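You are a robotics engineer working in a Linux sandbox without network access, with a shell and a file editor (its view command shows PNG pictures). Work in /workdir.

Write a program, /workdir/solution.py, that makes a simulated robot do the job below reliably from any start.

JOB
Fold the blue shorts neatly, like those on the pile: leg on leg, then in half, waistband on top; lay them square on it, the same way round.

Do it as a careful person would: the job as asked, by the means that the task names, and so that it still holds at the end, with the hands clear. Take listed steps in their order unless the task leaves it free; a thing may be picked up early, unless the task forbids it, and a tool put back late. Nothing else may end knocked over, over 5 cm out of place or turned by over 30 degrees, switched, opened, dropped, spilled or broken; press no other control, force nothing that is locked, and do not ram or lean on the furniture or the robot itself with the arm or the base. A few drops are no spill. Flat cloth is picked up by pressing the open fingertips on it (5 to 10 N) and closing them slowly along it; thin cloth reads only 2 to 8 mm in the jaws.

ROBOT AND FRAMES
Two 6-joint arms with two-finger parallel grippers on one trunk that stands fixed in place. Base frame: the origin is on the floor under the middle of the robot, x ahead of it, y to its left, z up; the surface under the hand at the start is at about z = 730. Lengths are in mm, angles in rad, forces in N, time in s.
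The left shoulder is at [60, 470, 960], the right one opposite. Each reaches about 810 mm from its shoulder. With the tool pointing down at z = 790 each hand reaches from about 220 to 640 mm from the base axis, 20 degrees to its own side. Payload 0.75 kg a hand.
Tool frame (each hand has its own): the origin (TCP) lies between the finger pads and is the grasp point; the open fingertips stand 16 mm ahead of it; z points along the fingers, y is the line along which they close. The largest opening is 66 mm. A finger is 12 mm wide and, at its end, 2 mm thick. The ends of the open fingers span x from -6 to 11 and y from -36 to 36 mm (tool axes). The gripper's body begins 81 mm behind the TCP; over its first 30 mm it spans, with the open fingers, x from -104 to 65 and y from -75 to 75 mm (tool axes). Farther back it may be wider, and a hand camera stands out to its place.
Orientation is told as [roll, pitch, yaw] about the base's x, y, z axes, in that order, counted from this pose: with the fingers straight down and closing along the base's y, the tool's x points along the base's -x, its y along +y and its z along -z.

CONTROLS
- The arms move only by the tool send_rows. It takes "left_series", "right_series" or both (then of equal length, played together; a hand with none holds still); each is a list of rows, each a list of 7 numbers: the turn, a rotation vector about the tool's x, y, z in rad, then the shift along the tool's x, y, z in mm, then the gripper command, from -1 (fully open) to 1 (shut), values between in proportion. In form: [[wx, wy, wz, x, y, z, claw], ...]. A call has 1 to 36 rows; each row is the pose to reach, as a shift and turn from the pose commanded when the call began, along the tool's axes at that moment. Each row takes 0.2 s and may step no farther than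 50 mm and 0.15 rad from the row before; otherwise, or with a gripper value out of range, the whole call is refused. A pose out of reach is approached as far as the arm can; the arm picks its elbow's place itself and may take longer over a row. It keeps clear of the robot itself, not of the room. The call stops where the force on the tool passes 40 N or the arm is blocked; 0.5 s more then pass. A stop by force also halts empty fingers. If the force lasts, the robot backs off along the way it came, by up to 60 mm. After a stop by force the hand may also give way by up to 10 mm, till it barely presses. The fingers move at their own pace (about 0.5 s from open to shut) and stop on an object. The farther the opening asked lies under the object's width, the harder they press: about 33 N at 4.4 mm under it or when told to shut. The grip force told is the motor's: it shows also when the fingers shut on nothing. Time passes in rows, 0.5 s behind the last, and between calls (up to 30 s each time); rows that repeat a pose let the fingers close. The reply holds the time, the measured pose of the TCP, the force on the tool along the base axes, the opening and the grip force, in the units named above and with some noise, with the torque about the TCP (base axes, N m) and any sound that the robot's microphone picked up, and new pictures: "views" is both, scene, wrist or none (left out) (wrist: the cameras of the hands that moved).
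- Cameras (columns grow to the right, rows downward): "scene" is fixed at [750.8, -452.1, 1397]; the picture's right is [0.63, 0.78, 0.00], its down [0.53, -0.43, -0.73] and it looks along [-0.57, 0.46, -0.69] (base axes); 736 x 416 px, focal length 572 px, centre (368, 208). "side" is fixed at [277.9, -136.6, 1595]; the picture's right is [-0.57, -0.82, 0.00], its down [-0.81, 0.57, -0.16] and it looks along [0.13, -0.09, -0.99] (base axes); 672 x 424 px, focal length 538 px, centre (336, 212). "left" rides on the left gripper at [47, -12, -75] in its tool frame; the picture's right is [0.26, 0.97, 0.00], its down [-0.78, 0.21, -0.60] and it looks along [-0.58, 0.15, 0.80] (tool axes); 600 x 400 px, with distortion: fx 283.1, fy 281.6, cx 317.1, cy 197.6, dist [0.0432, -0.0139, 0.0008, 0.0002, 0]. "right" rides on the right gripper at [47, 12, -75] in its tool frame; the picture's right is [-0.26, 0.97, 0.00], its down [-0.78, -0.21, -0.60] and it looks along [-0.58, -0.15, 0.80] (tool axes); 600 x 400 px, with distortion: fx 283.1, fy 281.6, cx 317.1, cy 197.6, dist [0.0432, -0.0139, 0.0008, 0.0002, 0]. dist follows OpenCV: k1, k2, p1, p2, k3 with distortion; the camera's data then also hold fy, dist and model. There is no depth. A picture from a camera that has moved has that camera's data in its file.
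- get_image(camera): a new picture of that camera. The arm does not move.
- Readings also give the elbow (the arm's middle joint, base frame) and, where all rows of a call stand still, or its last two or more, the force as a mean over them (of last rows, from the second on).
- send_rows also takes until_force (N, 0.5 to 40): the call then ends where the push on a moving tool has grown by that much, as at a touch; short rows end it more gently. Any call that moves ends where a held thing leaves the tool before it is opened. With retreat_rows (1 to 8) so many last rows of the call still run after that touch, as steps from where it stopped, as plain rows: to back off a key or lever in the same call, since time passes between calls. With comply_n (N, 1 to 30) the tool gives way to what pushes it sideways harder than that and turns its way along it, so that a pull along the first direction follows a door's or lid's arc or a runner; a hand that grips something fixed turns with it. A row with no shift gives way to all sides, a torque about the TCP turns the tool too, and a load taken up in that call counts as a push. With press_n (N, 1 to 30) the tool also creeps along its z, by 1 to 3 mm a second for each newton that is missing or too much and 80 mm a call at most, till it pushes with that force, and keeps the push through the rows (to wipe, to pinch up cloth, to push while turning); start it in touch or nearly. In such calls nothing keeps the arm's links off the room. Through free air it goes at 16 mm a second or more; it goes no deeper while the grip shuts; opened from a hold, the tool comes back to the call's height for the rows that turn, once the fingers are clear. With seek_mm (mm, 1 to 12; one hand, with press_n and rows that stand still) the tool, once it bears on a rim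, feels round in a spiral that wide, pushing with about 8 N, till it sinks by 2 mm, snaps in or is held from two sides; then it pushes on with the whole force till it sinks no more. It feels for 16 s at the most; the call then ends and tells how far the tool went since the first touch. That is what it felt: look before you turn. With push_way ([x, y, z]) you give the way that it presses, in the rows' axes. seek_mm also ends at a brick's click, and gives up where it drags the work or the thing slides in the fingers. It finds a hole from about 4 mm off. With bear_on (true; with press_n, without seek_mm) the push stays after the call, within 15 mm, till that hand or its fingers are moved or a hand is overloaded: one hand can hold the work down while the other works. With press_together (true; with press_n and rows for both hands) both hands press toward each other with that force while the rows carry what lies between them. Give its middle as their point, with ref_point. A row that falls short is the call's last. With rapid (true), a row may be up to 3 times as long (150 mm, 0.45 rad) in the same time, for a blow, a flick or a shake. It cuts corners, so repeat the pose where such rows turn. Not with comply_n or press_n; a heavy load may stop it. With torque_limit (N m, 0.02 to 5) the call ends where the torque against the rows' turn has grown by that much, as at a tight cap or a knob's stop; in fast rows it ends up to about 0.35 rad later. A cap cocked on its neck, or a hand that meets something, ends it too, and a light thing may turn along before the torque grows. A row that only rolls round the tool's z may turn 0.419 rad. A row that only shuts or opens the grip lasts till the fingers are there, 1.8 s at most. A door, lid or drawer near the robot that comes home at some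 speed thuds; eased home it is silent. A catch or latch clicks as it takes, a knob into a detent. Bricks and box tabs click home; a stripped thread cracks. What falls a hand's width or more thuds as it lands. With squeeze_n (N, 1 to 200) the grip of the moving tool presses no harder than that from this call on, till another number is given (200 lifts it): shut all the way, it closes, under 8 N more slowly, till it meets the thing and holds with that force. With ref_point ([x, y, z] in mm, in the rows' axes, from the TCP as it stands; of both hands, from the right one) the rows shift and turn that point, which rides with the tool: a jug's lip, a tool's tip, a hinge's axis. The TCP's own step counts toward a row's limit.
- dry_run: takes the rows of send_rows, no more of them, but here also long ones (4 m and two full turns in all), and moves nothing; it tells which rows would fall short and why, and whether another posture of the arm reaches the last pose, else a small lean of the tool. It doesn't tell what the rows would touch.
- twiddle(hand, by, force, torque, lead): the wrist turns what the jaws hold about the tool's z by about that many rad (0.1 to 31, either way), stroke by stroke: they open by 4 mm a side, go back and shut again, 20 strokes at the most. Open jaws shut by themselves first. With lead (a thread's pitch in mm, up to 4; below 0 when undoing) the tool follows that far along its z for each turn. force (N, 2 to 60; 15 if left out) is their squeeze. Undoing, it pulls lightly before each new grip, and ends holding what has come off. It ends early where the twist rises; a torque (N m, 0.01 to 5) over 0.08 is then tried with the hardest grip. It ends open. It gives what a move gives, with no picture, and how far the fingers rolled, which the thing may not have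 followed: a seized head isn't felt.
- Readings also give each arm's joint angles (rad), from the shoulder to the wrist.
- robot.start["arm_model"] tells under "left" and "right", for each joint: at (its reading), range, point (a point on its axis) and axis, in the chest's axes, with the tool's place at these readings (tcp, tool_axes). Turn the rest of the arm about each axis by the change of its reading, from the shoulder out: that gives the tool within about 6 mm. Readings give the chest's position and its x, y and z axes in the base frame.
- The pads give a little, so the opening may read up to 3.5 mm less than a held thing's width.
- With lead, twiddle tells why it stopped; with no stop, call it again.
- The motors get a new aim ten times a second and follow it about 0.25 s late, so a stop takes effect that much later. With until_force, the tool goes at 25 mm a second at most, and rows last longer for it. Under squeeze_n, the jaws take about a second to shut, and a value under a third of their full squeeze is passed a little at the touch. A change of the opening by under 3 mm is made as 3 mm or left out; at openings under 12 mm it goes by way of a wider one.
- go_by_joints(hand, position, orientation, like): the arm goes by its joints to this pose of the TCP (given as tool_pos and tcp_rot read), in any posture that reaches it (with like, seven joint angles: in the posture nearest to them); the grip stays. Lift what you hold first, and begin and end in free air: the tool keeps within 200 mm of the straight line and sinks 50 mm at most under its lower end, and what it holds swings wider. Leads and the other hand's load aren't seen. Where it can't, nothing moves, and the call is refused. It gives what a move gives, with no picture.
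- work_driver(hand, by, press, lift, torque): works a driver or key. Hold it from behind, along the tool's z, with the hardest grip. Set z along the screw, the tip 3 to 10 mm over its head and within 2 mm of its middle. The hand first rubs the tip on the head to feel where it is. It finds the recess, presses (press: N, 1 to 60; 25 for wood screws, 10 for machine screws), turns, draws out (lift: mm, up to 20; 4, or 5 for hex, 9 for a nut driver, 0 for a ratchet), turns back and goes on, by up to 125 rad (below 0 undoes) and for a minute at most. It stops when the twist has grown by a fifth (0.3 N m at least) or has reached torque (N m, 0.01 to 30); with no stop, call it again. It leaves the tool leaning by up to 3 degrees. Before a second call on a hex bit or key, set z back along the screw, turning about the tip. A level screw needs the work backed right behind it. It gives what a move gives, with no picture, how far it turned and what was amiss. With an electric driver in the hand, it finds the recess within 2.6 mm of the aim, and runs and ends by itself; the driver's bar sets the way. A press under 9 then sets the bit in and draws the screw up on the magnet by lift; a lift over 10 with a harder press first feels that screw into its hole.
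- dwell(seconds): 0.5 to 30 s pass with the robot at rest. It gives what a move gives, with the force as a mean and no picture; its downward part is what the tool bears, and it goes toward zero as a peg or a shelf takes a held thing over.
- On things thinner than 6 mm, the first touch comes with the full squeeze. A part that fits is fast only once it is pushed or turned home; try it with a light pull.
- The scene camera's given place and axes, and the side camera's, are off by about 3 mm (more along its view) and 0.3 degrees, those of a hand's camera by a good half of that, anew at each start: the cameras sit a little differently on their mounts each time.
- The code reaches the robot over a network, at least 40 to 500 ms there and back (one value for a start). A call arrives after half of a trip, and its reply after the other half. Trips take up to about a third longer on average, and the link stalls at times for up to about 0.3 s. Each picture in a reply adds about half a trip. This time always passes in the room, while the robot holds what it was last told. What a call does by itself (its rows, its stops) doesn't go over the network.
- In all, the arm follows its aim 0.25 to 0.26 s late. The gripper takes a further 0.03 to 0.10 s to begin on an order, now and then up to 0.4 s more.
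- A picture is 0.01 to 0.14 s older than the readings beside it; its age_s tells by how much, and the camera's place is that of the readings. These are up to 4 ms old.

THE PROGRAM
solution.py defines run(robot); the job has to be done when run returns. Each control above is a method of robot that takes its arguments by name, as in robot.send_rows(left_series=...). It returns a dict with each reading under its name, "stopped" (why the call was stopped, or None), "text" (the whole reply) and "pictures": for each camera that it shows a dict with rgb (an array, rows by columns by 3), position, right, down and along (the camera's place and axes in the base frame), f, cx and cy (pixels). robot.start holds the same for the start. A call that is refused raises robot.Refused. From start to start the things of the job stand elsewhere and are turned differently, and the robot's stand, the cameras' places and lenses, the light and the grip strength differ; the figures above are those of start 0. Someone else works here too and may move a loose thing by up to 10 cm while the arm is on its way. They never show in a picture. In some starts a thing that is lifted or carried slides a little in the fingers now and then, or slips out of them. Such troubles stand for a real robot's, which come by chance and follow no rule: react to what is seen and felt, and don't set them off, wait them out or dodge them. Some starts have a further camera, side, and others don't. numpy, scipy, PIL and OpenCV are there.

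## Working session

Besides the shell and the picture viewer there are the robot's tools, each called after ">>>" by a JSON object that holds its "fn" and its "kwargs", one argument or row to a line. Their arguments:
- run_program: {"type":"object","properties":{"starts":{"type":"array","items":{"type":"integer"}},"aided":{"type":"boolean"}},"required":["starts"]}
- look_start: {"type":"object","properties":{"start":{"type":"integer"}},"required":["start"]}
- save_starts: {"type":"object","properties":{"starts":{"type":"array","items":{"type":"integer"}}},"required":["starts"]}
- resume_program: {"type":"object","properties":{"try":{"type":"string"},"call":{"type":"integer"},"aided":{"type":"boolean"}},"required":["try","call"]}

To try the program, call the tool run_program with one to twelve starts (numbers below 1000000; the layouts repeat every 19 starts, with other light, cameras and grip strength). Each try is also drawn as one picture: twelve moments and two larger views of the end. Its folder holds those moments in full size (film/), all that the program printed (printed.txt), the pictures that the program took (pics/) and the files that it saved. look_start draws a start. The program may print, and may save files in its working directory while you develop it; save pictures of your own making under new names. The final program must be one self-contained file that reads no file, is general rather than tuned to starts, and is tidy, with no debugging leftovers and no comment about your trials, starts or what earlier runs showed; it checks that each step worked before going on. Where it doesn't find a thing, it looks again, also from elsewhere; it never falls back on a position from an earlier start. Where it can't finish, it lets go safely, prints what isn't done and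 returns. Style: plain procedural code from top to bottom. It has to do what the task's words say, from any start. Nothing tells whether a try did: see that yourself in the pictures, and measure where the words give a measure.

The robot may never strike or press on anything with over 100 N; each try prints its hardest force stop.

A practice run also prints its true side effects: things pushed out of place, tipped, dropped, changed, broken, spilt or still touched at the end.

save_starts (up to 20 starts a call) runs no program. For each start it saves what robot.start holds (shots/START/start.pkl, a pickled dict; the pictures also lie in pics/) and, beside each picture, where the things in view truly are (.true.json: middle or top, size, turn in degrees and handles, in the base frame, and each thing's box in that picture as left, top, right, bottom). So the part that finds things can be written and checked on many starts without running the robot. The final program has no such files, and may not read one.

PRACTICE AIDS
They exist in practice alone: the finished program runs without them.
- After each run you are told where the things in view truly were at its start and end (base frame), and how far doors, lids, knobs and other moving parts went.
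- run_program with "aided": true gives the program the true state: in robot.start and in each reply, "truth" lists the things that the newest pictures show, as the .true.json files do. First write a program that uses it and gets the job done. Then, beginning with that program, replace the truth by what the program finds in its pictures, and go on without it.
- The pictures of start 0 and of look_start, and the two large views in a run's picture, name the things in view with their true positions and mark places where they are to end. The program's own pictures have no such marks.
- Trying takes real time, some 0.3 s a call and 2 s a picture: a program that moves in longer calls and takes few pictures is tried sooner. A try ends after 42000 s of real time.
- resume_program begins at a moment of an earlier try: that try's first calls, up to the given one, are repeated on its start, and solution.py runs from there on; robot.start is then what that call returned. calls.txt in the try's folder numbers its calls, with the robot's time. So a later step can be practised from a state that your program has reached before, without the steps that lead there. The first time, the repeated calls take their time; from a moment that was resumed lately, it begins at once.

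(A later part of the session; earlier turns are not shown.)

```bash
cd /workdir && wc -l fin/*.py && cat fin/a.py
```

```text
   684 fin/a.py
   684 fin/a_025.py
   328 fin/b.py
   336 fin/b_025.py
    77 fin/log.py
    54 fin/mock.py
     1 fin/v0.py
     1 fin/v1.py
  2165 total
"""Folds the blue shorts like those on the pile and lays them square on it.

1. The arms and cameras are calibrated on the outline of the spread shorts.
2. The shorts are slid through a quarter turn, folded leg on leg, and slid back.
3. Only the right hand reaches the pile, so the pile is drawn up beside the shorts.
4. Both hands lift the shorts by the line of the second fold and lay them on the pile, waistband on top.
5. The pile is pushed back to where it stood.

A pose on the table is (x, y, angle). Outlines and spots on the shorts are (u, n): u runs from the hems towards the waist
(on folded shorts from the cross fold), n to the left of the centre seam. A tool is the matrix of the hand's axes.
"""
import cv2
import numpy as np
from scipy.optimize import least_squares
from scipy.spatial.transform import Rotation

LEFT, RIGHT = "left", "right"
HANDS = (LEFT, RIGHT)
SHOULDER = {LEFT: np.array([60.0, 470.0, 960.0]), RIGHT: np.array([60.0, -470.0, 960.0])}
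FINGERS_DOWN = np.diag([-1.0, 1.0, -1.0])
TIP = 16.0                      # fingertips ahead of the TCP
OPEN = 66.0

TABLE = 730.0
PILE_TOP = TABLE + 32
PILE_EDGE = TABLE + 19          # the level at which the pile's outline is seen
PACKET_EDGE = PILE_TOP + 12     # the same for the folded blue shorts on it

SIDE = np.array([(187, 0), (183, 8), (172, 15), (150, 19), (0, 35), (0, 318), (165, 303), (177, 298), (188, 287), (210, 286),
                 (250, 279), (300, 265), (350, 246), (400, 223), (440, 198), (483, 198), (478, 160), (478, 0)], float)
SPREAD = np.vstack([SIDE, SIDE[-2:0:-1] * [1, -1]])
HALVED = SIDE[::-1] * [1, -1]
FOLDED = np.array([(2, -9), (280, -4), (279, -201), (240, -202), (204, -222), (204, -297), (191, -298), (191, -311),
                   (60, -301), (3, -286)], float)
LENGTH = 480.0                  # from the hems to the waist
CENTRE = np.array([240.0, 0.0])     # of the spread shorts
MIDDLE = np.array([139.0, -158.5])  # of folded shorts

MAP_X, MAP_Y, CELL = (-50.0, 1050.0), (-950.0, 600.0), 5.0
ARM_DOUBT = np.r_[[0.03] * 6, [0.003] * 3, [0.003] * 3, [1.5] * 3]   # joint offsets, joint sag, the camera's turn and shift
MOUNT_DOUBT = np.r_[[0.005] * 3, [3.0] * 3]                          # a fixed camera's turn and shift

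# The last reply, each camera's errors and colour cast, and for each hand its plan (where it is meant to be),
# its aim (what it was told) and its trim (the difference).
state = {}


class Failed(Exception):
    """A step could not be done."""


# ---------------------------------------------------------------- geometry

def unit(angle):
    return np.array([np.cos(angle), np.sin(angle)])


def axes(angle):
    return np.array([unit(angle), unit(angle + np.pi / 2)])


def world(pose, spots):
    return pose[:2] + np.asarray(spots, float) @ axes(pose[2])


def local(pose, places):
    return (np.asarray(places, float) - pose[:2]) @ axes(pose[2]).T


def leftward(pose):
    return unit(pose[2] + np.pi / 2)


def placed(spot, place, angle):
    """The pose that puts a spot of an outline at this place."""
    return np.r_[np.asarray(place, float) - np.asarray(spot, float) @ axes(angle), angle]


def at_height(place, z):
    return np.array([place[0], place[1], z], float)


def distance(place, other):
    return np.linalg.norm(np.subtract(place, other), axis=-1)


def apart(pose, other, spots):
    """How far the spots lie apart at most between two poses."""
    return distance(world(pose, spots), world(other, spots)).max()


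def turn(vector):
    return Rotation.from_rotvec(vector).as_matrix()


def turn_vector(matrix):
    return Rotation.from_matrix(matrix).as_rotvec()


def grid(xs, ys):
    return np.stack(np.meshgrid(xs, ys, indexing="ij"), -1)


def outside(outline, spots):
    """The distance of the spots from an outline, negative inside it."""
    edge = np.roll(outline, -1, 0) - outline
    offset = spots[:, None] - outline
    rest = offset - np.clip((offset * edge).sum(2) / (edge * edge).sum(1), 0, 1)[..., None] * edge
    gap = np.hypot(rest[..., 0], rest[..., 1]).min(1)
    with np.errstate(divide="ignore", invalid="ignore"):
        share = offset[..., 1] / edge[:, 1]
        crossed = (share >= 0) & (share < 1) & (offset[..., 0] < share * edge[:, 0])
    return np.where(crossed.sum(1) % 2, -gap, gap)


# ---------------------------------------------------------------- where the hands truly are

def reading(hand, reply):
    """The fingertips' place and the tool, as the motors tell them."""
    tool = Rotation.from_euler("xyz", reply[hand + "_tcp_rot"]).as_matrix() @ FINGERS_DOWN
    return np.array(reply[hand + "_tool_pos"]) + TIP * tool[:, 2], tool


def error_twists(hand, reply, point):
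    """Turn and shift at a point on the hand for each unit of joint offset, joint sag and camera mount error."""
    model = state["model"][hand]
    rotation, shift, joints = np.eye(3), np.zeros(3), []
    for place, axis, was, now in zip(model["point"], model["axis"], model["at"], reply[hand + "_joint angles"]):
        place, axis = rotation @ place + shift, rotation @ axis
        if axis.any():
            joints.append((place + reply["chest position"], axis))
            step = turn(axis * (now - was))
            rotation, shift = step @ rotation, step @ (shift - place) + place
    places, ways = np.array(joints).transpose(1, 0, 2)
    offsets = np.c_[ways, np.cross(ways, point - places)]
    tip, tool = reading(hand, reply)
    weights = [(8, (places[1] + places[2]) / 2), (4, places[2]), (7, (places[2] + places[4]) / 2), (10, tip - 120 * tool[:, 2])]
    sags = []
    for joint, first in ((1, 0), (2, 2), (4, 3)):
        moment = sum(np.cross(place - places[joint], [0, 0, -weight / 1000]) for weight, place in weights[first:])
        sags.append(offsets[joint] * (moment @ ways[joint]))
    return np.vstack([offsets, sags, np.kron(np.eye(2), tool.T)])


def where(hand):
    """The fingertips' true place and the true tool."""
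    tip, tool = reading(hand, state["reply"])
    twist = state["error"][hand][:9] @ error_twists(hand, state["reply"], tip)[:9]
    return tip + twist[3:], turn(twist[:3]) @ tool


def holds(hand, width):
    """Whether the shut fingers have cloth of at least this thickness between them."""
    return state["plan"][hand][2] == 0 and state["reply"][hand + "_grip_width"] >= width


# ---------------------------------------------------------------- pictures

def chroma(rgb):
    """Blueness, greenness and brightness of each pixel."""
    log = np.log(cv2.GaussianBlur(rgb.astype(np.float32), (0, 0), 0.9) + 4)
    return log[..., 2] - log[..., 0], log[..., 1] - (log[..., 0] + log[..., 2]) / 2, np.exp(log.max(2))


def colour_cast(pictures):
    """A camera's cast: the shift that brings its commonest hues onto denim blue, wood and grey."""
    blueness, greenness, bright = np.hstack([np.array(chroma(picture["rgb"])).reshape(3, -1) for picture in pictures])
    hues, shifts = np.arange(-1.5, 1.5, 0.02), np.arange(-0.45, 0.46, 0.02)
    counts = np.sqrt(np.convolve(np.histogram(blueness[bright > 50], len(hues), (-1.51, 1.49))[0], np.hanning(11), "same"))
    scores = sum(share * np.interp(shifts + hue, hues, counts) for hue, share in ((0.5, 1), (-0.71, 1), (-0.02, 0.5)))
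    shift = shifts[scores.argmax()]
    blue = (np.abs(blueness - shift - 0.5) < 0.15) & (bright > 50)
    return shift, np.median(greenness[blue]) + 0.03 if blue.sum() > 500 else 0.0


def near(mask, radius):
    solid = cv2.morphologyEx(mask.astype(np.uint8), cv2.MORPH_OPEN, np.ones((3, 3), np.uint8))
    return cv2.dilate(solid, cv2.getStructuringElement(cv2.MORPH_ELLIPSE, (2 * radius + 1,) * 2)) > 0


def crossings(field, allowed):
    """Sub-pixel places where the field changes its sign."""
    found = []
    for down, right in ((1, 0), (0, 1)):
        here, there = field[:-1, :-1], field[down:field.shape[0] - 1 + down, right:field.shape[1] - 1 + right]
        rows, columns = np.nonzero((here * there < 0) & allowed[:-1, :-1])
        share = here[rows, columns] / (here[rows, columns] - there[rows, columns])
        found.append(np.c_[columns + share * right, rows + share * down])
    return np.vstack(found)


def make_view(camera, reply):
    """A picture sorted into blue, red and wood, with the sight lines to the edges of the blue and of the red."""
    picture = reply["pictures"][camera]
    blueness, greenness, bright = chroma(picture["rgb"])
    blueness, greenness = blueness - state["cast"][camera][0], greenness - state["cast"][camera][1]
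    blue = (blueness > 0.22) & (np.abs(greenness) < 0.13) & (bright > 25)
    wood = (blueness < -0.4) & (greenness > -0.08) & (greenness < 0.2) & (bright > 40)
    red = (blueness < -0.35) & (greenness < -0.19) & (bright > 35)
    lens = np.array([[picture["f"], 0, picture["cx"]], [0, picture.get("fy", picture["f"]), picture["cy"]], [0, 0, 1]], float)
    view = {"camera": camera, "blue": blue, "red": red, "wood": wood, "lens": lens, "lines": {},
            "distortion": np.array(picture.get("dist", np.zeros(5)), float), "origin": np.array(picture["position"], float),
            "axes": np.array([picture["right"], picture["down"], picture["along"]], float)}
    view["twists"] = error_twists(camera, reply, view["origin"]) if camera in HANDS else np.eye(6)
    edges = {"blue": crossings(blueness + 0.08, near(blue, 4) & near(wood | red, 4)),
             "red": crossings(greenness + 0.17, near(red, 4) & ~near(blue, 4))}
    for colour, pixels in edges.items():
        pixels = pixels[::1 + len(pixels) // 400]
        flat = cv2.undistortPoints(pixels[:, None], lens, view["distortion"])[:, 0] if len(pixels) else pixels
        view["lines"][colour] = np.c_[flat, np.ones(len(flat))]
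    return view


def camera_pose(view, error=None):
    twist = (state["error"][view["camera"]] if error is None else error) @ view["twists"]
    return view["origin"] + twist[3:], view["axes"] @ turn(twist[:3]).T


def on_plane(view, lines, z, error=None):
    """Where sight lines meet the level z, and how many millimetres a pixel spans there."""
    origin, frame = camera_pose(view, error)
    ways = lines @ frame
    length = (z - origin[2]) / np.minimum(ways[:, 2], -1e-3)
    return origin[:2] + length[:, None] * ways[:, :2], length * np.linalg.norm(ways, axis=1) / view["lens"][0, 0]


def sample(view, image, places, z):
    """What an image of this view shows at places on the level z; 0 outside the picture."""
    origin, frame = camera_pose(view)
    seen = (places - origin[:2]) @ frame[:, :2].T + (z - origin[2]) * frame[:, 2]
    flat = seen[..., :2] / np.maximum(seen[..., 2:], 1e-3)
    radius = np.minimum((flat ** 2).sum(-1, keepdims=True), 3)
    bent = flat * (1 + view["distortion"][0] * radius + view["distortion"][1] * radius ** 2)
    pixels = bent * np.diag(view["lens"])[:2] + view["lens"][:2, 2]
    return cv2.remap(image.astype(np.float32), np.clip(pixels, -9, 9999).astype(np.float32), None, cv2.INTER_LINEAR)


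def evidence(views, colour, places, z):
    """From 1 where the views show the colour to -1 where they show what lies under it; 0 where nothing is seen."""
    total = 0
    for view in views:
        under = view["wood"] | view["red"] if colour == "blue" else view["wood"]
        total = total + sample(view, view[colour] * 1.0 - under, places, z)
    return np.clip(total, -1, 1)


def edge_points(views, colour, z):
    found = [on_plane(view, view["lines"][colour], z) for view in views]
    return np.vstack([places[span < 3.5] for places, span in found])


# ---------------------------------------------------------------- finding outlines

def search(views, colour, outline, z, angle):
    """The rough pose, turned by about this angle, at which the outline best encloses the colour; None if there is none."""
    seen = evidence(views, colour, grid(np.arange(*MAP_X, CELL), np.arange(*MAP_Y, CELL)), z).astype(np.float32)
    best_score, best = 0.5, None
    for tried in angle + np.arange(-0.6, 0.61, 0.04):
        corners = outline @ axes(tried)
        low = corners.min(0) - 30
        inner = np.zeros(((corners.max(0) + 30 - low) / CELL).astype(int), np.uint8)
        cv2.fillPoly(inner, [np.round((corners - low)[:, ::-1] / CELL).astype(np.int32)], 1)
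        pattern = 2 * inner.astype(np.float32) - cv2.dilate(inner, np.ones((11, 11), np.uint8))
        scores = cv2.matchTemplate(seen, pattern, cv2.TM_CCORR) / inner.sum()
        cell = np.unravel_index(scores.argmax(), scores.shape)
        if scores[cell] > best_score:
            best_score, best = scores[cell], np.r_[[MAP_X[0], MAP_Y[0]] + CELL * np.array(cell) - low, tried]
    return best


def refine(points, outline, pose, gates=(25, 12)):
    """The pose that lays the outline on the edge points near it; None if they are too few."""
    for gate in gates:
        chosen = points[np.abs(outside(outline, local(pose, points))) < gate]
        if len(chosen) < 40:
            return None
        pose = least_squares(lambda p: outside(outline, local(p, chosen)), pose, loss="cauchy", f_scale=gate / 4, x_scale=[1, 1, 0.004]).x
    return pose


def find(views, colour, outline, z, angle):
    rough = search(views, colour, outline, z, angle)
    return None if rough is None else refine(edge_points(views, colour, z), outline, rough)


def mismatch(views, colour, outline, pose, z):
    """The share of what is seen along the outline that has the wrong colour for this pose."""
    spots = grid(np.arange(-80.0, 570, 10), np.arange(-400.0, 410, 10))
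    gap = outside(outline, spots.reshape(-1, 2)).reshape(spots.shape[:2])
    seen = evidence(views, colour, world(pose, spots), z) * np.sign(gap) * (np.abs(gap) > 20) * (np.abs(gap) < 80)
    return (seen > 0.5).sum() / ((np.abs(seen) > 0.5).sum() + 50)


def offset_seen(views, hand, outline, pose, spot, z):
    """How far the blue edges round a spot lie from where the pose has them, in this hand's view; None if they aren't seen."""
    points = edge_points([view for view in views if view["camera"] == hand], "blue", z)
    shift = np.zeros(2)
    for gate in (45, 15, 6):
        spots = local(pose, points - shift)
        chosen = points[(np.abs(outside(outline, spots)) < gate) & (distance(spots, spot) < 55 + gate)]
        if len(chosen) < 15:
            return None
        shift = least_squares(lambda s: np.r_[outside(outline, local(pose, chosen - s)), 0.2 * s], shift, loss="soft_l1", f_scale=gate / 5).x
    return shift


def calibrate(views, pose):
    """Fits the errors of all cameras and joints, and the pose of the spread shorts, to the shorts' edges. Also tells the misfit."""
    cameras = sorted({view["camera"] for view in views})
    doubts = [ARM_DOUBT if camera in HANDS else MOUNT_DOUBT for camera in cameras]
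    cuts = np.cumsum([len(doubt) for doubt in doubts])

    def unpack(x):
        *parts, shift = np.split(x, cuts)
< truncated lines 325-393 >
...sh from where it stands."""
    (tip, tool), (true_tip, true_tool) = reading(hand, state["reply"]), where(hand)
    state["aim"][hand] = (tip, tool)
    state["plan"][hand] = (true_tip, true_tool, state["plan"][hand][2])
    state["trim"][hand] = (tip - true_tip, tool @ true_tool.T)


def play(robot, paths, views=None, **options):
    """Runs rows of (fingertip place, tool, opening) for each hand."""
    count = max(len(path) for path in paths.values())
    paths = {hand: path + path[-1:] * (count - len(path)) for hand, path in paths.items()}
    for first in range(0, count, 36):
        series = {"views": views} if views and first + 36 >= count else {}
        for hand, path in paths.items():
            (first_tip, first_tool), (shift, rotation) = state["aim"][hand], state["trim"][hand]
            rows = series[hand + "_series"] = []
            for row in path[first:first + 36]:
                tip, tool = row[0] + shift, rotation @ row[1]
                step = first_tool.T @ (tip - TIP * tool[:, 2] - first_tip + TIP * first_tool[:, 2])
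                rows.append(np.r_[turn_vector(first_tool.T @ tool), step, np.clip(1 - 2 * row[2] / OPEN, -1, 1)].tolist())
                state["aim"][hand], state["plan"][hand] = (tip, tool), row
        try:
            state["reply"] = robot.send_rows(**series, **options)
            trouble = state["reply"]["stopped"] or ("out of reach" if "out of reach" in state["reply"]["text"] else None)
        except robot.Refused as refusal:
            trouble = refusal
        if trouble:
            for hand in paths:
                take_bearings(hand)
            raise Failed(f"a move ended early ({trouble})")


def move(robot, ways, step=45.0, hold=0, **options):
    """Leads the hands together through waypoints of (fingertip place, tool, opening); what one leaves out stays as it is."""
    paths = {}
    for hand in ways:
        (tip, tool), (shift, rotation) = state["aim"][hand], state["trim"][hand]
        paths[hand] = [(tip - shift, rotation.T @ tool, state["plan"][hand][2])]
    last = {hand: state["plan"][hand] for hand in ways}
    for index in range(max(len(way) for way in ways.values())):
        legs, count = {}, 1
        for hand, way in ways.items():
            start, given = paths[hand][-1], way[min(index, len(way) - 1)]
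            goal = last[hand] = (*given, *last[hand][len(given):])
            shift, spin = goal[0] - start[0], turn_vector(goal[1] @ start[1].T)
            legs[hand] = (start, shift, spin, goal[2])
            count = max(count, int(np.ceil(np.linalg.norm(shift) / step)), int(np.ceil(np.linalg.norm(spin) / 0.14)))
        for hand, ((tip, tool, gap), shift, spin, opening) in legs.items():
            for share in np.arange(1, count + 1) / count:
                paths[hand].append((tip + share * shift, turn(share * spin) @ tool, (1 - share) * gap + share * opening))
    play(robot, {hand: path[1:] + path[-1:] * hold for hand, path in paths.items()}, **options)


def carry(robot, ways, **options):
    """Moves through waypoints of (fingertip place, yaw), leaning the tools no more than their reach needs."""
    move(robot, {hand: [(tip, leaning(hand, tip, yaw)) for tip, yaw in way] for hand, way in ways.items()}, 35, **options)


def miss(hand):
    """The shift and the turn from where the hand truly stands to where it is meant to be."""
    (tip, tool), (goal_tip, goal_tool, _) = where(hand), state["plan"][hand]
    return goal_tip - tip, turn_vector(goal_tool @ tool.T)


def trim(hands):
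    """Adds what the soft joints leave the hands short by to their next commands."""
    for hand in hands:
        (shift, rotation), (short, twist) = state["trim"][hand], miss(hand)
        state["trim"][hand] = (shift + np.clip(short * [0.9, 0.9, 0.7], -20, 20), turn(np.clip(twist, -0.07, 0.07)) @ rotation)


def retarget(hand, shift):
    """Shifts the place where the hand is meant to be; settle then takes it there."""
    state["plan"][hand] = (state["plan"][hand][0] + shift, *state["plan"][hand][1:])
    state["trim"][hand] = (state["trim"][hand][0] - shift, state["trim"][hand][1])


def settle(robot, hands, tolerance):
    """Comes down afresh on the same place, with trimmed commands, until the hands truly stand there."""
    for _ in range(3):
        misses = {hand: miss(hand) for hand in hands}
        hands = [hand for hand, (short, twist) in misses.items()
                 if np.linalg.norm(short * [1, 1, 0.35]) > tolerance or np.linalg.norm(twist) > 0.007 * tolerance]
        if not hands:
            return
        trim(hands)
        plans = {hand: state["plan"][hand] for hand in hands}
        move(robot, {hand: [(tip - back * tool[:, 2],) for back in (40, 40, 20, 0)] for hand, (tip, tool, _) in plans.items()}, hold=1)


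def hover(robot, grips, z, **options):
    """Brings the hands over grips of (place, yaw, opening, dip). The finger that dip points to stands that much lower."""
    ways = {}
    for hand, (place, yaw, opening, dip) in grips.items():
        tool = turn(np.cross([0, 0, 1], at_height(dip, 0)) / opening) @ leaning(hand, at_height(place, z), yaw, True)
        tip = at_height(place, z + 23)
        ways[hand] = [(tip - 45 * tool[:, 2], tool, opening), (tip,)]
    move(robot, ways, hold=2, **options)


def pressing(place, tool, z):
    """Where to send fingertips that are to press on the level z: the farther the arm reaches, the more it gives."""
    return at_height(place, z + 6 - 22 * np.hypot(tool[0, 2], tool[1, 2]))


def touch(robot, hands, z):
    """Sets the fingertips on what lies under them, pressing on until each hand feels it."""
    rises = (6, 0, 0, 0, 0, 0)
    for _ in range(5):
        plans = {hand: state["plan"][hand] for hand in hands}
        paths = {hand: [(pressing(tip, tool, z + up), tool, gap) for up in rises] for hand, (tip, tool, gap) in plans.items()}
        try:
            play(robot, paths, press_n=4)
        except Failed:
            continue
        hands, rises = [hand for hand in hands if state["reply"][hand + "_force"][2] < 5], (0, 0, 0)
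        if not hands:
            return


def note_sinking(hands):
    """Brings plan and aim up to date with how far the hands sank while they pressed."""
    for hand in hands:
        tip, tool, opening = state["plan"][hand]
        sunk = at_height((0, 0), pressing(tip, tool, where(hand)[0][2] - 11)[2] - tip[2])
        state["aim"][hand] = (state["aim"][hand][0] + sunk, state["aim"][hand][1])
        state["plan"][hand] = (tip + sunk, tool, opening)


def shut(robot, shifts, force, pace):
    """Shuts the pressed fingertips along the cloth, by pace millimetres a row, while each hand moves by its shift."""
    paths = {hand: [] for hand in shifts}
    for hand, shift in shifts.items():
        tip, tool, opening = state["plan"][hand]
        for row, gap in enumerate([*np.arange(opening - pace, 12, -pace), 0.0]):
            share = min((opening - gap + pace / 2) / opening, 1)
            nudge = 0.15 * (-1) ** row      # a row without any shift would wait for the fingers
            paths[hand].append((tip + at_height(share * shift + nudge, 0), tool, gap))
    play(robot, paths, press_n=force)
    note_sinking(shifts)


def release(robot, hands, opening, sweeps=None, rises=(3, 8)):
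    """Opens the fingers and lifts them off; with sweeps they first brush aside, which lays a pinched edge out again."""
    paths = {hand: [] for hand in hands}
    for hand in hands:
        start, tool, gap = state["plan"][hand]
        for row, up in enumerate((*rises, 25, 55, 85), 1):
            tip = start + at_height(sweeps[hand] * min(row / len(rises), 1) if sweeps else (0, 0), up)
            paths[hand].append((tip, within_reach(hand, tip, tool), max(gap + (opening - gap) * min(row / 3, 1), 14)))
    play(robot, paths)


# ---------------------------------------------------------------- looking

def both(tip, yaw, tilt):
    """A post of (fingertip place, yaw, tilt) for the left hand, and its mirror image for the right."""
    return {LEFT: (tip, yaw, tilt), RIGHT: ((tip[0], -tip[1], tip[2]), -yaw, tilt)}


ROUND = (both((340, 190, 980), -0.3, 0.0), both((560, 230, 980), -2.0, 0.3), both((430, 250, 1100), -1.2, 0.0),
         both((290, 430, 1100), -0.6, -0.2))
HIGH_ROUND = (both((330, 250, 1130), -0.2, 0.0), both((450, 330, 1100), -1.5, 0.1), both((290, 560, 1100), 0.0, -0.1))
OVER_TURNED = both((440, 280, 1020), -1.0, 0.1)
OVER_CROSSWISE = both((400, 280, 1020), -1.0, 0.1)
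OVER_HALVED = {LEFT: ((380, 370, 1020), -0.6, 0.1), RIGHT: ((380, -80, 1020), 0.9, 0.2)}
ASIDE = both((340, 330, 1040), -0.5, 0.0)


def over_pile(pile):
    x, y = world(pile, MIDDLE)
    return {RIGHT: ((max(x - 130, 290), y - 40, 1080), 0.0, 0.0)}


def round_pile(pile):
    (x, y), side = world(pile, MIDDLE), world(pile, (MIDDLE[0], 0))[1]
    return [{RIGHT: ((max(x - 110, 285), y - 50, 1080), 0.0, -0.25), LEFT: ((x, side + 120, 1045), -1.4, 0.22)},
            {RIGHT: ((x + 10, y - 50, 1080), 0.0, 0.0)}]


def go_to(robot, post, **options):
    ways = {}
    for hand, (tip, yaw, tilt) in post.items():
        tip = np.array(tip, float)
        ways[hand] = [(tip, pointing(yaw, tilt, bearing(hand, tip)), OPEN)]
    move(robot, ways, **options)


def shoot(robot, *posts):
    """Takes the open hands to the posts for a picture each, then adds those of the fixed cameras."""
    shots = []
    for post in posts:
        go_to(robot, post, hold=2, views="wrist")
        shots += [(hand, state["reply"]) for hand in state["reply"]["pictures"]]
    return shots + [(camera, robot.get_image(camera=camera)) for camera in state["cameras"] if camera not in HANDS]


def look(robot, *posts):
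    return [make_view(*shot) for shot in shoot(robot, *posts)]


def last_views():
    return [make_view(camera, state["reply"]) for camera in state["reply"]["pictures"]]


def locate(robot, post, colour, outline, z, angle):
    """Finds an outline from a post, or else from all round, and makes sure that the cloth has that shape."""
    for posts in ((post,), HIGH_ROUND):
        views = look(robot, *posts)
        pose = find(views, colour, outline, z, angle)
        if pose is not None and mismatch(views, colour, outline, pose, z) < 0.12:
            return pose
    raise Failed(f"the {colour} shorts don't lie as they should")


def survey(robot):
    """Looks the table over from several sides, calibrates the arms and cameras, and finds the spread shorts and the pile."""
    for posts in (ROUND, HIGH_ROUND + ROUND):
        shots = shoot(robot, *posts)
        state["cast"] = {camera: colour_cast([reply["pictures"][camera] for name, reply in shots if name == camera])
                         for camera in state["cameras"]}
        views = [make_view(*shot) for shot in shots]
        shorts = search(views, "blue", SPREAD, TABLE + 3, 0.0)
        if shorts is None:
            continue
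        state["error"], shorts, misfit = calibrate(views, shorts)
        for hand in HANDS:
            take_bearings(hand)
        pile = find(views, "red", FOLDED, PILE_EDGE, 0.0)
        if misfit < 2 and pile is not None:
            return shorts, pile
    raise Failed("the spread shorts and the pile weren't found")


# ---------------------------------------------------------------- sliding and pinching cloth

def swing(start, end, count):
    """Poses on the way from one pose to another, turning about the one point that stays in place."""
    angle = end[2] - start[2]
    pivot = np.linalg.solve(np.eye(2) - axes(angle).T, end[:2] - start[:2] @ axes(angle))
    return [np.r_[pivot + (start[:2] - pivot) @ axes(angle * share), start[2] + angle * share] for share in np.linspace(0, 1, count)]


def glide(start, end, spot, count):
    """Poses on the way from one pose to another, with one spot going straight."""
    ends = [np.r_[world(pose, spot), pose[2]] for pose in (start, end)]
    return [placed(spot, (x, y), angle) for x, y, angle in np.linspace(*ends, count)]


def clear_of(pile, outline, pose, gap):
    """The pose, moved to the left as far as is needed to leave a gap to the pile."""
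    return pose + [0, max(world(pile, FOLDED)[:, 1].max() + gap - world(pose, outline)[:, 1].min(), 0), 0]


def slide(robot, outline, poses, spots, z, stretch):
    """Presses both hands on the shorts and slides them through the poses, drawing the cloth between the hands taut.

    It is left undone where the shorts no longer lie at the first pose; the caller looks at the outcome in any case."""
    yaws, spots = {}, dict(spots)
    for hand in HANDS:
        reaches = [distance(world(pose, spots[hand]), SHOULDER[hand][:2]) for pose in poses]
        farthest = poses[np.argmax(reaches)]
        yaws[hand] = bearing(hand, world(farthest, spots[hand])) - farthest[2]
        spots[hand] = spots[hand] - max(max(reaches) - 698, 0) * unit(yaws[hand])
    along = (spots[LEFT] - spots[RIGHT]) / distance(spots[LEFT], spots[RIGHT])
    ways = {hand: [] for hand in HANDS}
    for index, pose in enumerate(poses[1:], 1):
        for hand, sign in ((LEFT, 0.5), (RIGHT, -0.5)):
            place = world(pose, spots[hand] + sign * stretch * min(index / 3, 1) * along)
            tool = leaning(hand, at_height(place, z), pose[2] + yaws[hand], True)
            ways[hand].append((pressing(place, tool, z), tool))
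    try:
        hover(robot, {hand: (world(poses[0], spots[hand]), poses[0][2] + yaws[hand], 50.0, (0, 0)) for hand in HANDS}, z, views="wrist")
        if mismatch(last_views(), "blue", outline, poses[0], z) < 0.15:
            settle(robot, HANDS, 4)
            touch(robot, HANDS, z)
            move(robot, ways, 30, press_n=5)
            note_sinking(HANDS)
    except Failed as why:
        print("A slide was cut short:", why)
    release(robot, HANDS, 50.0)


def pinch(robot, outline, pose, edges, z, opening, beside, force, pace, follow):
    """Pinches edges given as (spot, side, yaw, dip): one finger lands so far beside the edge, the other on the cloth.

    While the fingers shut, the hand goes inward by the share follow of its opening, so that the outer finger scoops.
    Without follow the edge is a corner, and the hand is aimed at it in both directions."""
    out = {hand: side * leftward(pose) for hand, (_, side, _, _) in edges.items()}
    hover(robot, {hand: (world(pose, spot) - (opening / 2 - beside) * out[hand], pose[2] + yaw, opening, dip * out[hand])
                  for hand, (spot, _, yaw, dip) in edges.items()}, z, views="wrist")
    views = last_views()
    for hand, (spot, _, _, _) in edges.items():
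        offset = offset_seen(views, hand, outline, pose, spot, z)
        if offset is None:
            raise Failed(f"the edge to be pinched isn't under the {hand} hand")
        retarget(hand, at_height(offset @ out[hand] * out[hand] if follow else offset, 0))
    settle(robot, edges, 2.5)
    touch(robot, list(edges), z)
    shut(robot, {hand: -follow * opening * out[hand] for hand in edges}, force, pace)
```

```bash
cd /workdir && cat fin/b.py
```

```text
# ---------------------------------------------------------------- leg on leg

CORNER = {LEFT: np.array([458.0, 198.0]), RIGHT: np.array([28.0, 315.0])}   # the waist's and the hem's
CORNER_YAW = {LEFT: -np.pi, RIGHT: 0.0}
CORNER_INSET = {LEFT: 4.0, RIGHT: 15.0}     # a corner is let go this far short, since brushing it out carries it on


def turn_spread(robot, shorts, pile, centre):
    """Slides the spread shorts through a quarter turn, which brings both corners of one side within reach."""
    for _ in range(6):
        if shorts[2] < 0.45:
            goal, spots, stretch = placed(CENTRE, (615, min(105, centre + 165)), 0.77), {LEFT: (410, 105), RIGHT: (140, -185)}, 26
        else:
            goal, spots, stretch = placed(CENTRE, (580, -40), 1.62), {LEFT: (140, 255), RIGHT: (112, -120)}, 6
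        goal = clear_of(pile, SPREAD, goal, 25)
        if shorts[2] > 1.4 and apart(shorts, goal, SPREAD) < 60 and world(shorts, CORNER[RIGHT])[0] > 242:
            return shorts
        poses = swing(shorts, goal, 9)
        slide(robot, SPREAD, poses[:2] + [clear_of(pile, SPREAD, pose, 12) for pose in poses[2:]], spots, TABLE + 2, stretch)
        shorts = locate(robot, OVER_TURNED, "blue", SPREAD, TABLE + 3, (shorts[2] + 3 * goal[2]) / 4)
    raise Failed("the shorts couldn't be turned")


def grip_corners(robot, shorts):
    """Pinches the near waist corner and the near hem corner. Tells the shorts' pose and how much cloth each hand has bitten."""
    bite, missing = {}, HANDS
    for opening in (34.0, 40.0, 40.0, 46.0):
        edges = {hand: (CORNER[hand], 1, CORNER_YAW[hand], 1.5) for hand in missing}
        try:
            pinch(robot, SPREAD, shorts, edges, TABLE + 2, opening, beside=9, force=7, pace=OPEN, follow=0)
        except Failed as why:
            print("A pinch was cut short:", why)
            release(robot, HANDS, 40.0)
            shorts, missing = locate(robot, OVER_TURNED, "blue", SPREAD, TABLE + 3, shorts[2]), HANDS
            continue
        bite.update({hand: opening - 9 for hand in missing})
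        missing = [hand for hand in missing if not holds(hand, 1)]
        if not missing:
            return shorts, bite
        release(robot, missing, 40.0, {hand: 12 * leftward(shorts) for hand in missing})
    raise Failed("the corners couldn't be pinched")


def lead_corners(robot, pose, span, hem, waist, **options):
    """Leads the held corners, span apart, through stations of (n, height over the table)."""
    ways = {hand: [] for hand in HANDS}
    for stations in zip(hem, waist):
        half = np.sqrt(span ** 2 - distance(*stations) ** 2) / 2
        for hand, u, (n, up) in zip((RIGHT, LEFT), (243 - half, 243 + half), stations):
            ways[hand].append((at_height(world(pose, (u, n)), TABLE + up), pose[2] + CORNER_YAW[hand]))
    carry(robot, ways, **options)
    if not all(holds(hand, 0.7) for hand in HANDS):
        raise Failed("a corner slipped out")


def lengthened(stations, by):
    """Stations of an arc round the centre seam, moved out from it."""
    return np.array(stations) * (1 + by / np.linalg.norm(stations, axis=1, keepdims=True))


def far_half(views, guess):
    """The pose of the half that lies still, from its outer edges."""
    points = edge_points(views, "blue", TABLE + 3)
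    pose = refine(points[local(guess, points)[:, 1] < -150], HALVED, guess, (45, 12))
    return guess if pose is None else pose


def fold_leg_on_leg(robot, shorts):
    """Draws the shorts nearer by the corners of the near half, and lays that half over on the far one."""
    shorts, bite = grip_corners(robot, shorts)
    free = {hand: CORNER[hand][1] - bite[hand] for hand in HANDS}
    span = np.hypot(CORNER[LEFT][0] - CORNER[RIGHT][0], free[LEFT] - free[RIGHT]) + 12
    pose = placed(CENTRE, (375, world(shorts, CENTRE)[1]), (shorts[2] + np.pi / 2) / 2)
    rise = ([(125, 135), (195, 255), (110, 280)], [(40, 80), (102, 160), (58, 180)])
    fall = ([(10, 282), (-40, 260), (-120, 203), (-200, 128)], [(5, 175), (-26, 156), (-70, 120), (-118, 78)])
    for hem, waist in (rise, fall):
        lead_corners(robot, pose, span, lengthened(hem, free[RIGHT] - 294), lengthened(waist, free[LEFT] - 177), hold=2, views="both")
        views = last_views()
        pose = far_half(views, pose)

    corners = {RIGHT: np.array([0.0, -318.0]), LEFT: np.array([481.0, -198.0])}
    for hand in HANDS:
        offset = offset_seen(views, hand, HALVED, pose, corners[hand], TABLE + 3)
        if offset is not None:
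            corners[hand] += offset @ axes(pose[2]).T
    pose = placed(CENTRE, world(pose, ((corners[LEFT][0] + corners[RIGHT][0]) / 2, 0)), pose[2])
    hem, waist = (corners[hand][1] + CORNER_INSET[hand] + bite[hand] / 2 for hand in (RIGHT, LEFT))
    trim(HANDS)
    lead_corners(robot, pose, span, [(hem + 26, 62), (hem + 8, 30)], [(waist + 18, 42), (waist + 6, 25)], hold=1)
    trim(HANDS)
    lead_corners(robot, pose, span, [(hem, 15)], [(waist, 15)], hold=1)
    release(robot, HANDS, 30.0, {hand: -50 * leftward(pose) for hand in HANDS}, (0, 0, 0, 0, 2))
    return locate(robot, OVER_CROSSWISE, "blue", HALVED, TABLE + 4, pose[2])


def turn_back(robot, halved, pile, centre):
    """Slides the halved shorts back to lie the pile's way round, and to the left."""
    goal = np.array([228.0, min(288, centre + 405), 0.0])
    for _ in range(4):
        poses = glide(halved, goal, (225, -135), 10)
        poses[1:] = [clear_of(pile, HALVED, pose, 12) for pose in poses[1:]]
        slide(robot, HALVED, poses, {LEFT: (390, -75), RIGHT: (95, -165)}, TABLE + 5, 12)
        halved = locate(robot, OVER_HALVED, "blue", HALVED, TABLE + 4, halved[2] / 4)
        if apart(halved, goal, HALVED) < 45:
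            return halved
    raise Failed("the halved shorts couldn't be turned back")


# ---------------------------------------------------------------- moving the pile

RED_TOP, BLUE_TOP = ("red", PILE_EDGE), ("blue", PACKET_EDGE)
# For the pile's left side (1) and its right side (-1): the spot where the fingertips meet it, how far that face is
# turned against the top shorts, and how far the hand leans away from it.
FACES = {1: ((136.0, 0.0), -0.04, 0.48), -1: ((126.0, -312.0), -0.11, 0.3)}


def heading(pile, side):
    """The way that the pile goes when it is pushed on this side."""
    return -side * unit(pile[2] + FACES[side][1] + np.pi / 2)


def way_left(pile, goal, side):
    return (world(goal, MIDDLE) - world(pile, MIDDLE)) @ heading(pile, side)


def steered(pile, goal, side):
    """Poses along the two gentle arcs that bring a pile, pushed on this side, nearest to the goal."""
    step = way_left(pile, goal, side) / 10
    bends = np.linspace(-1, 1, 21) * step / 420
    best_cost, best = np.inf, None
    for first, second in grid(bends, bends).reshape(-1, 2):
        poses = [pile]
        for bend in [first] * 5 + [second] * 5:
            middle = world(poses[-1], MIDDLE) + step * heading(poses[-1] + [0, 0, bend / 2], side)
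            poses.append(placed(MIDDLE, middle, poses[-1][2] + bend))
        cost = distance(middle, world(goal, MIDDLE)) + 70 * abs(poses[-1][2] - goal[2]) + 1500 * (first ** 2 + second ** 2)
        if cost < best_cost:
            best_cost, best = cost, poses
    return best


def pusher(pile, side, gap, z):
    """The open right hand at a gap from one side of the pile, leaning away from what lies on top."""
    spot, skew, lean = FACES[side]
    tip = at_height(world(pile, spot) - gap * heading(pile, side), z)
    tools = [pointing(pile[2] + skew + np.pi / 2, tilt, pile[2] + skew - side * np.pi / 2) for tilt in np.arange(lean, -0.3, -0.02)]
    return tip, first_in_reach(RIGHT, tip, tools, 12), OPEN


def push_along(robot, poses, side):
    """Pushes the pile through the poses, low enough for the fingertips to meet the lowest shorts."""
    try:
        move(robot, {RIGHT: [pusher(poses[0], side, 34, z) for z in (900, TABLE + 13)]}, hold=1)
        settle(robot, [RIGHT], 4)
        move(robot, {RIGHT: [pusher(pose, side, 0, TABLE + 11) for pose in poses]}, 25, hold=1)
    except Failed as why:
        print("Pushing the pile was cut short:", why)
    tip, back = state["plan"][RIGHT][0], -heading(poses[-1], side)
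    move(robot, {RIGHT: [(tip + at_height(30 * back, 12),), (tip + at_height(45 * back, 160),)]})


def locate_top(robot, pile, top):
    """The pose of the shorts on top of the pile, given as (colour, level)."""
    return locate(robot, over_pile(pile), top[0], FOLDED, top[1], pile[2])


def push_pile(robot, pile, goal, side, top, seen):
    """Pushes the pile towards a pose, keeping track of it by its top shorts, last seen at seen. Tells where it ends."""
    under, twist = local(seen, pile[:2]), pile[2] - seen[2]
    for stroke in range(5):
        if way_left(pile, goal, side) < 14 + 2 * stroke:
            break
        poses = steered(pile, goal, side)
        if way_left(pile, goal, side) > 220:
            poses = poses[:7]
        push_along(robot, poses, side)
        seen = locate_top(robot, poses[-1], top)
        pile = np.r_[world(seen, under), seen[2] + twist]
    return pile


def fetch_pile(robot, home, halved):
    """Pushes the pile up beside the halved shorts, where both hands reach over it."""
    goal = np.array([np.clip(home[0] - 15, 234, 255), world(halved, (10, -350))[1], halved[2] + 0.05])
    pile = push_pile(robot, home, goal, -1, RED_TOP, home)
    if apart(pile, goal, FOLDED[:2]) > 60 or pile[0] < 205:
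        raise Failed("the pile couldn't be brought near")
    return pile


def return_pile(robot, pile, home, top):
    """Pushes the pile back to where it stood."""
    go_to(robot, {LEFT: ASIDE[LEFT]})
    seen = locate_top(robot, pile, top)
    pile = push_pile(robot, seen if top is RED_TOP else pile, home, 1, top, seen)
    if distance(world(pile, MIDDLE), world(home, MIDDLE)) > 45 or abs(pile[2] - home[2]) > 0.45:
        raise Failed("the pile isn't quite back in its place")


# ---------------------------------------------------------------- in half, onto the pile

FOLD_EDGES = {LEFT: (np.array([224.0, 0.0]), 1, 0.0, 4), RIGHT: (np.array([230.0, -282.0]), -1, 0.0, 4)}
FOLD_HOLD = {LEFT: 2.8, RIGHT: 5.0}     # the least cloth in the jaws; at the open edge it takes this much to have both legs
FOLD_GRIPS = ((46.0, 9), (54.0, 10), (60.0, 11))     # opening, and how far beside the edge the outer finger lands
FLAP_END = {LEFT: 289.0, RIGHT: 281.0}      # where the waist would end on the pile if the pinch took up no cloth
FOLD_SPREAD = {LEFT: 6.0, RIGHT: -3.0}      # the hands keep the fold taut
DRAPE = ((252, 252), (238, 175), (130, 100), (45, 35), (0, 16))   # how far the hands are from their last place, and over the pile
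CLEAR = 28
LET_GO = (56.0, 50, (0, 0, 2, 4, 6))


def lift_fold_line(robot, halved):
    """Pinches both ends of the line of the second fold, and lifts them. Tells the shorts' pose and the spots that are held."""
    for opening, beside in FOLD_GRIPS:
        try:
            pinch(robot, HALVED, halved, FOLD_EDGES, TABLE + 5, opening, beside, force=9, pace=8, follow=0.45)
            spots = {hand: local(halved, where(hand)[0][:2]) for hand in HANDS}
            places = {hand: world(halved, spots[hand]) for hand in HANDS}
            for up in (55, 140):
                carry(robot, {hand: [(at_height(places[hand], TABLE + up), halved[2])] for hand in HANDS}, hold=2,
                      views="both" if up > 100 else None)
                if not all(holds(hand, FOLD_HOLD[hand]) for hand in HANDS):
                    break
            else:
                return halved, spots
            carry(robot, {hand: [(at_height(places[hand], TABLE + 12), halved[2])] for hand in HANDS})
        except Failed as why:
            print("A pinch was cut short:", why)
        release(robot, HANDS, 50.0, {LEFT: 45 * leftward(halved), RIGHT: -35 * leftward(halved)}, (4, 6, 8, 8, 10))
        halved = locate(robot, OVER_HALVED, "blue", HALVED, TABLE + 4, halved[2])
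    raise Failed("the halved shorts couldn't be lifted")


def lay_on_pile(robot, halved, pile):
    """Carries the shorts over the pile, hanging from their fold line, and lays them on it from the far side. Tells the pile's pose."""
    halved, spots = lift_fold_line(robot, halved)
    views = last_views()
    if mismatch(views, "red", FOLDED, pile, PILE_EDGE) > 0.15:
        moved = find(views, "red", FOLDED, PILE_EDGE, pile[2])
        pile = pile if moved is None else moved
    last = {hand: np.array([FLAP_END[hand] - LENGTH, FOLD_SPREAD[hand]]) + spots[hand] for hand in HANDS}
    clear = LENGTH - min(spot[0] for spot in spots.values()) + CLEAR

    def lead(stations, hold):
        carry(robot, {hand: [(at_height(world(pile, last[hand] + [ahead, 0]), PILE_TOP + up), pile[2]) for ahead, up in stations]
                      for hand in HANDS}, hold=hold)
        if not all(holds(hand, 1.5) for hand in HANDS):
            raise Failed("the shorts slipped out")

    carry(robot, {hand: [(at_height(world(halved, spots[hand]), PILE_TOP + clear), halved[2])] for hand in HANDS})
    lead([(DRAPE[0][0] - 35, clear), DRAPE[0]], 2)
    for stations in (DRAPE[1:2], DRAPE[2:-1], DRAPE[-1:], DRAPE[-1:]):
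        trim(HANDS)
        lead(stations, 1)
    release(robot, HANDS, LET_GO[0], {LEFT: LET_GO[1] * leftward(pile), RIGHT: -LET_GO[1] * leftward(pile)}, LET_GO[2])
    return pile


def overhangs(views, pile):
    """How far the blue edges stand out over the pile's, at two places on each side; unseen places are left out."""
    u, n = local(pile, edge_points(views, "blue", PACKET_EDGE)).T
    sides = {"near": (2 - u, n, (-50, -240)), "far": (u - 279, n, (-45, -160)),
             "left": (n + 6, u, (60, 230)), "right": (-306 - n, u, (120, 150))}
    found = []
    for name, (out, along, middles) in sides.items():
        for middle in middles:
            chosen = out[(np.abs(along - middle) < 25) & (np.abs(out) < 60)]
            if len(chosen) > 4:
                found.append((name, np.median(chosen)))
    return found


def check_square(robot, pile):
    found = overhangs(look(robot, *round_pile(pile)), pile)
    if len({name for name, _ in found}) < 3:
        raise Failed("the folded shorts aren't seen to lie on the pile")
    name, worst = max(found, key=lambda side: abs(side[1]))
    if abs(worst) > 25:
        raise Failed(f"the shorts' {name} edge lies {abs(worst):.0f} mm off the pile's")


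# ---------------------------------------------------------------- the job

def let_go(robot):
    """Lowers what the hands still hold, opens them and takes them up and aside."""
    try:
        holding = [hand for hand in HANDS if holds(hand, 0.7) and state["plan"][hand][0][2] > PILE_TOP + 45]
        if holding:
            plans = {hand: state["plan"][hand] for hand in holding}
            tips = {hand: at_height(tip, PILE_TOP + 40) for hand, (tip, _, _) in plans.items()}
            move(robot, {hand: [(tips[hand], within_reach(hand, tips[hand], plans[hand][1]))] for hand in holding}, 30)
        low = [hand for hand in HANDS if state["plan"][hand][0][2] < 900]
        if low:
            release(robot, low, 50.0)
        go_to(robot, ASIDE)
    except Failed as why:
        print("The hands couldn't be taken aside:", why)


def run(robot):
    start = robot.start
    state.update(reply=start, model=start["arm_model"], cameras=list(start["pictures"]), aim={}, trim={})
    state["plan"] = {hand: (None, None, OPEN) for hand in HANDS}
    state["error"] = {camera: np.zeros(len(ARM_DOUBT if camera in HANDS else MOUNT_DOUBT)) for camera in state["cameras"]}
    for hand in HANDS:
        take_bearings(hand)

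    home, top = None, RED_TOP
    try:
        shorts, pile = survey(robot)
        centre = world(shorts, CENTRE)[1]
        shorts = turn_spread(robot, shorts, pile, centre)
        halved = fold_leg_on_leg(robot, shorts)
        halved = turn_back(robot, halved, pile, centre)
        home = pile = locate_top(robot, pile, top)
        pile = fetch_pile(robot, home, halved)
        pile, top = lay_on_pile(robot, halved, pile), BLUE_TOP
        check_square(robot, pile)
    except Failed as why:
        print("The shorts don't lie neatly folded on the pile:", why)
        let_go(robot)

    if home is not None:
        try:
            return_pile(robot, pile, home, top)
        except Failed as why:
            print("The pile isn't put back:", why)
            let_go(robot)
```

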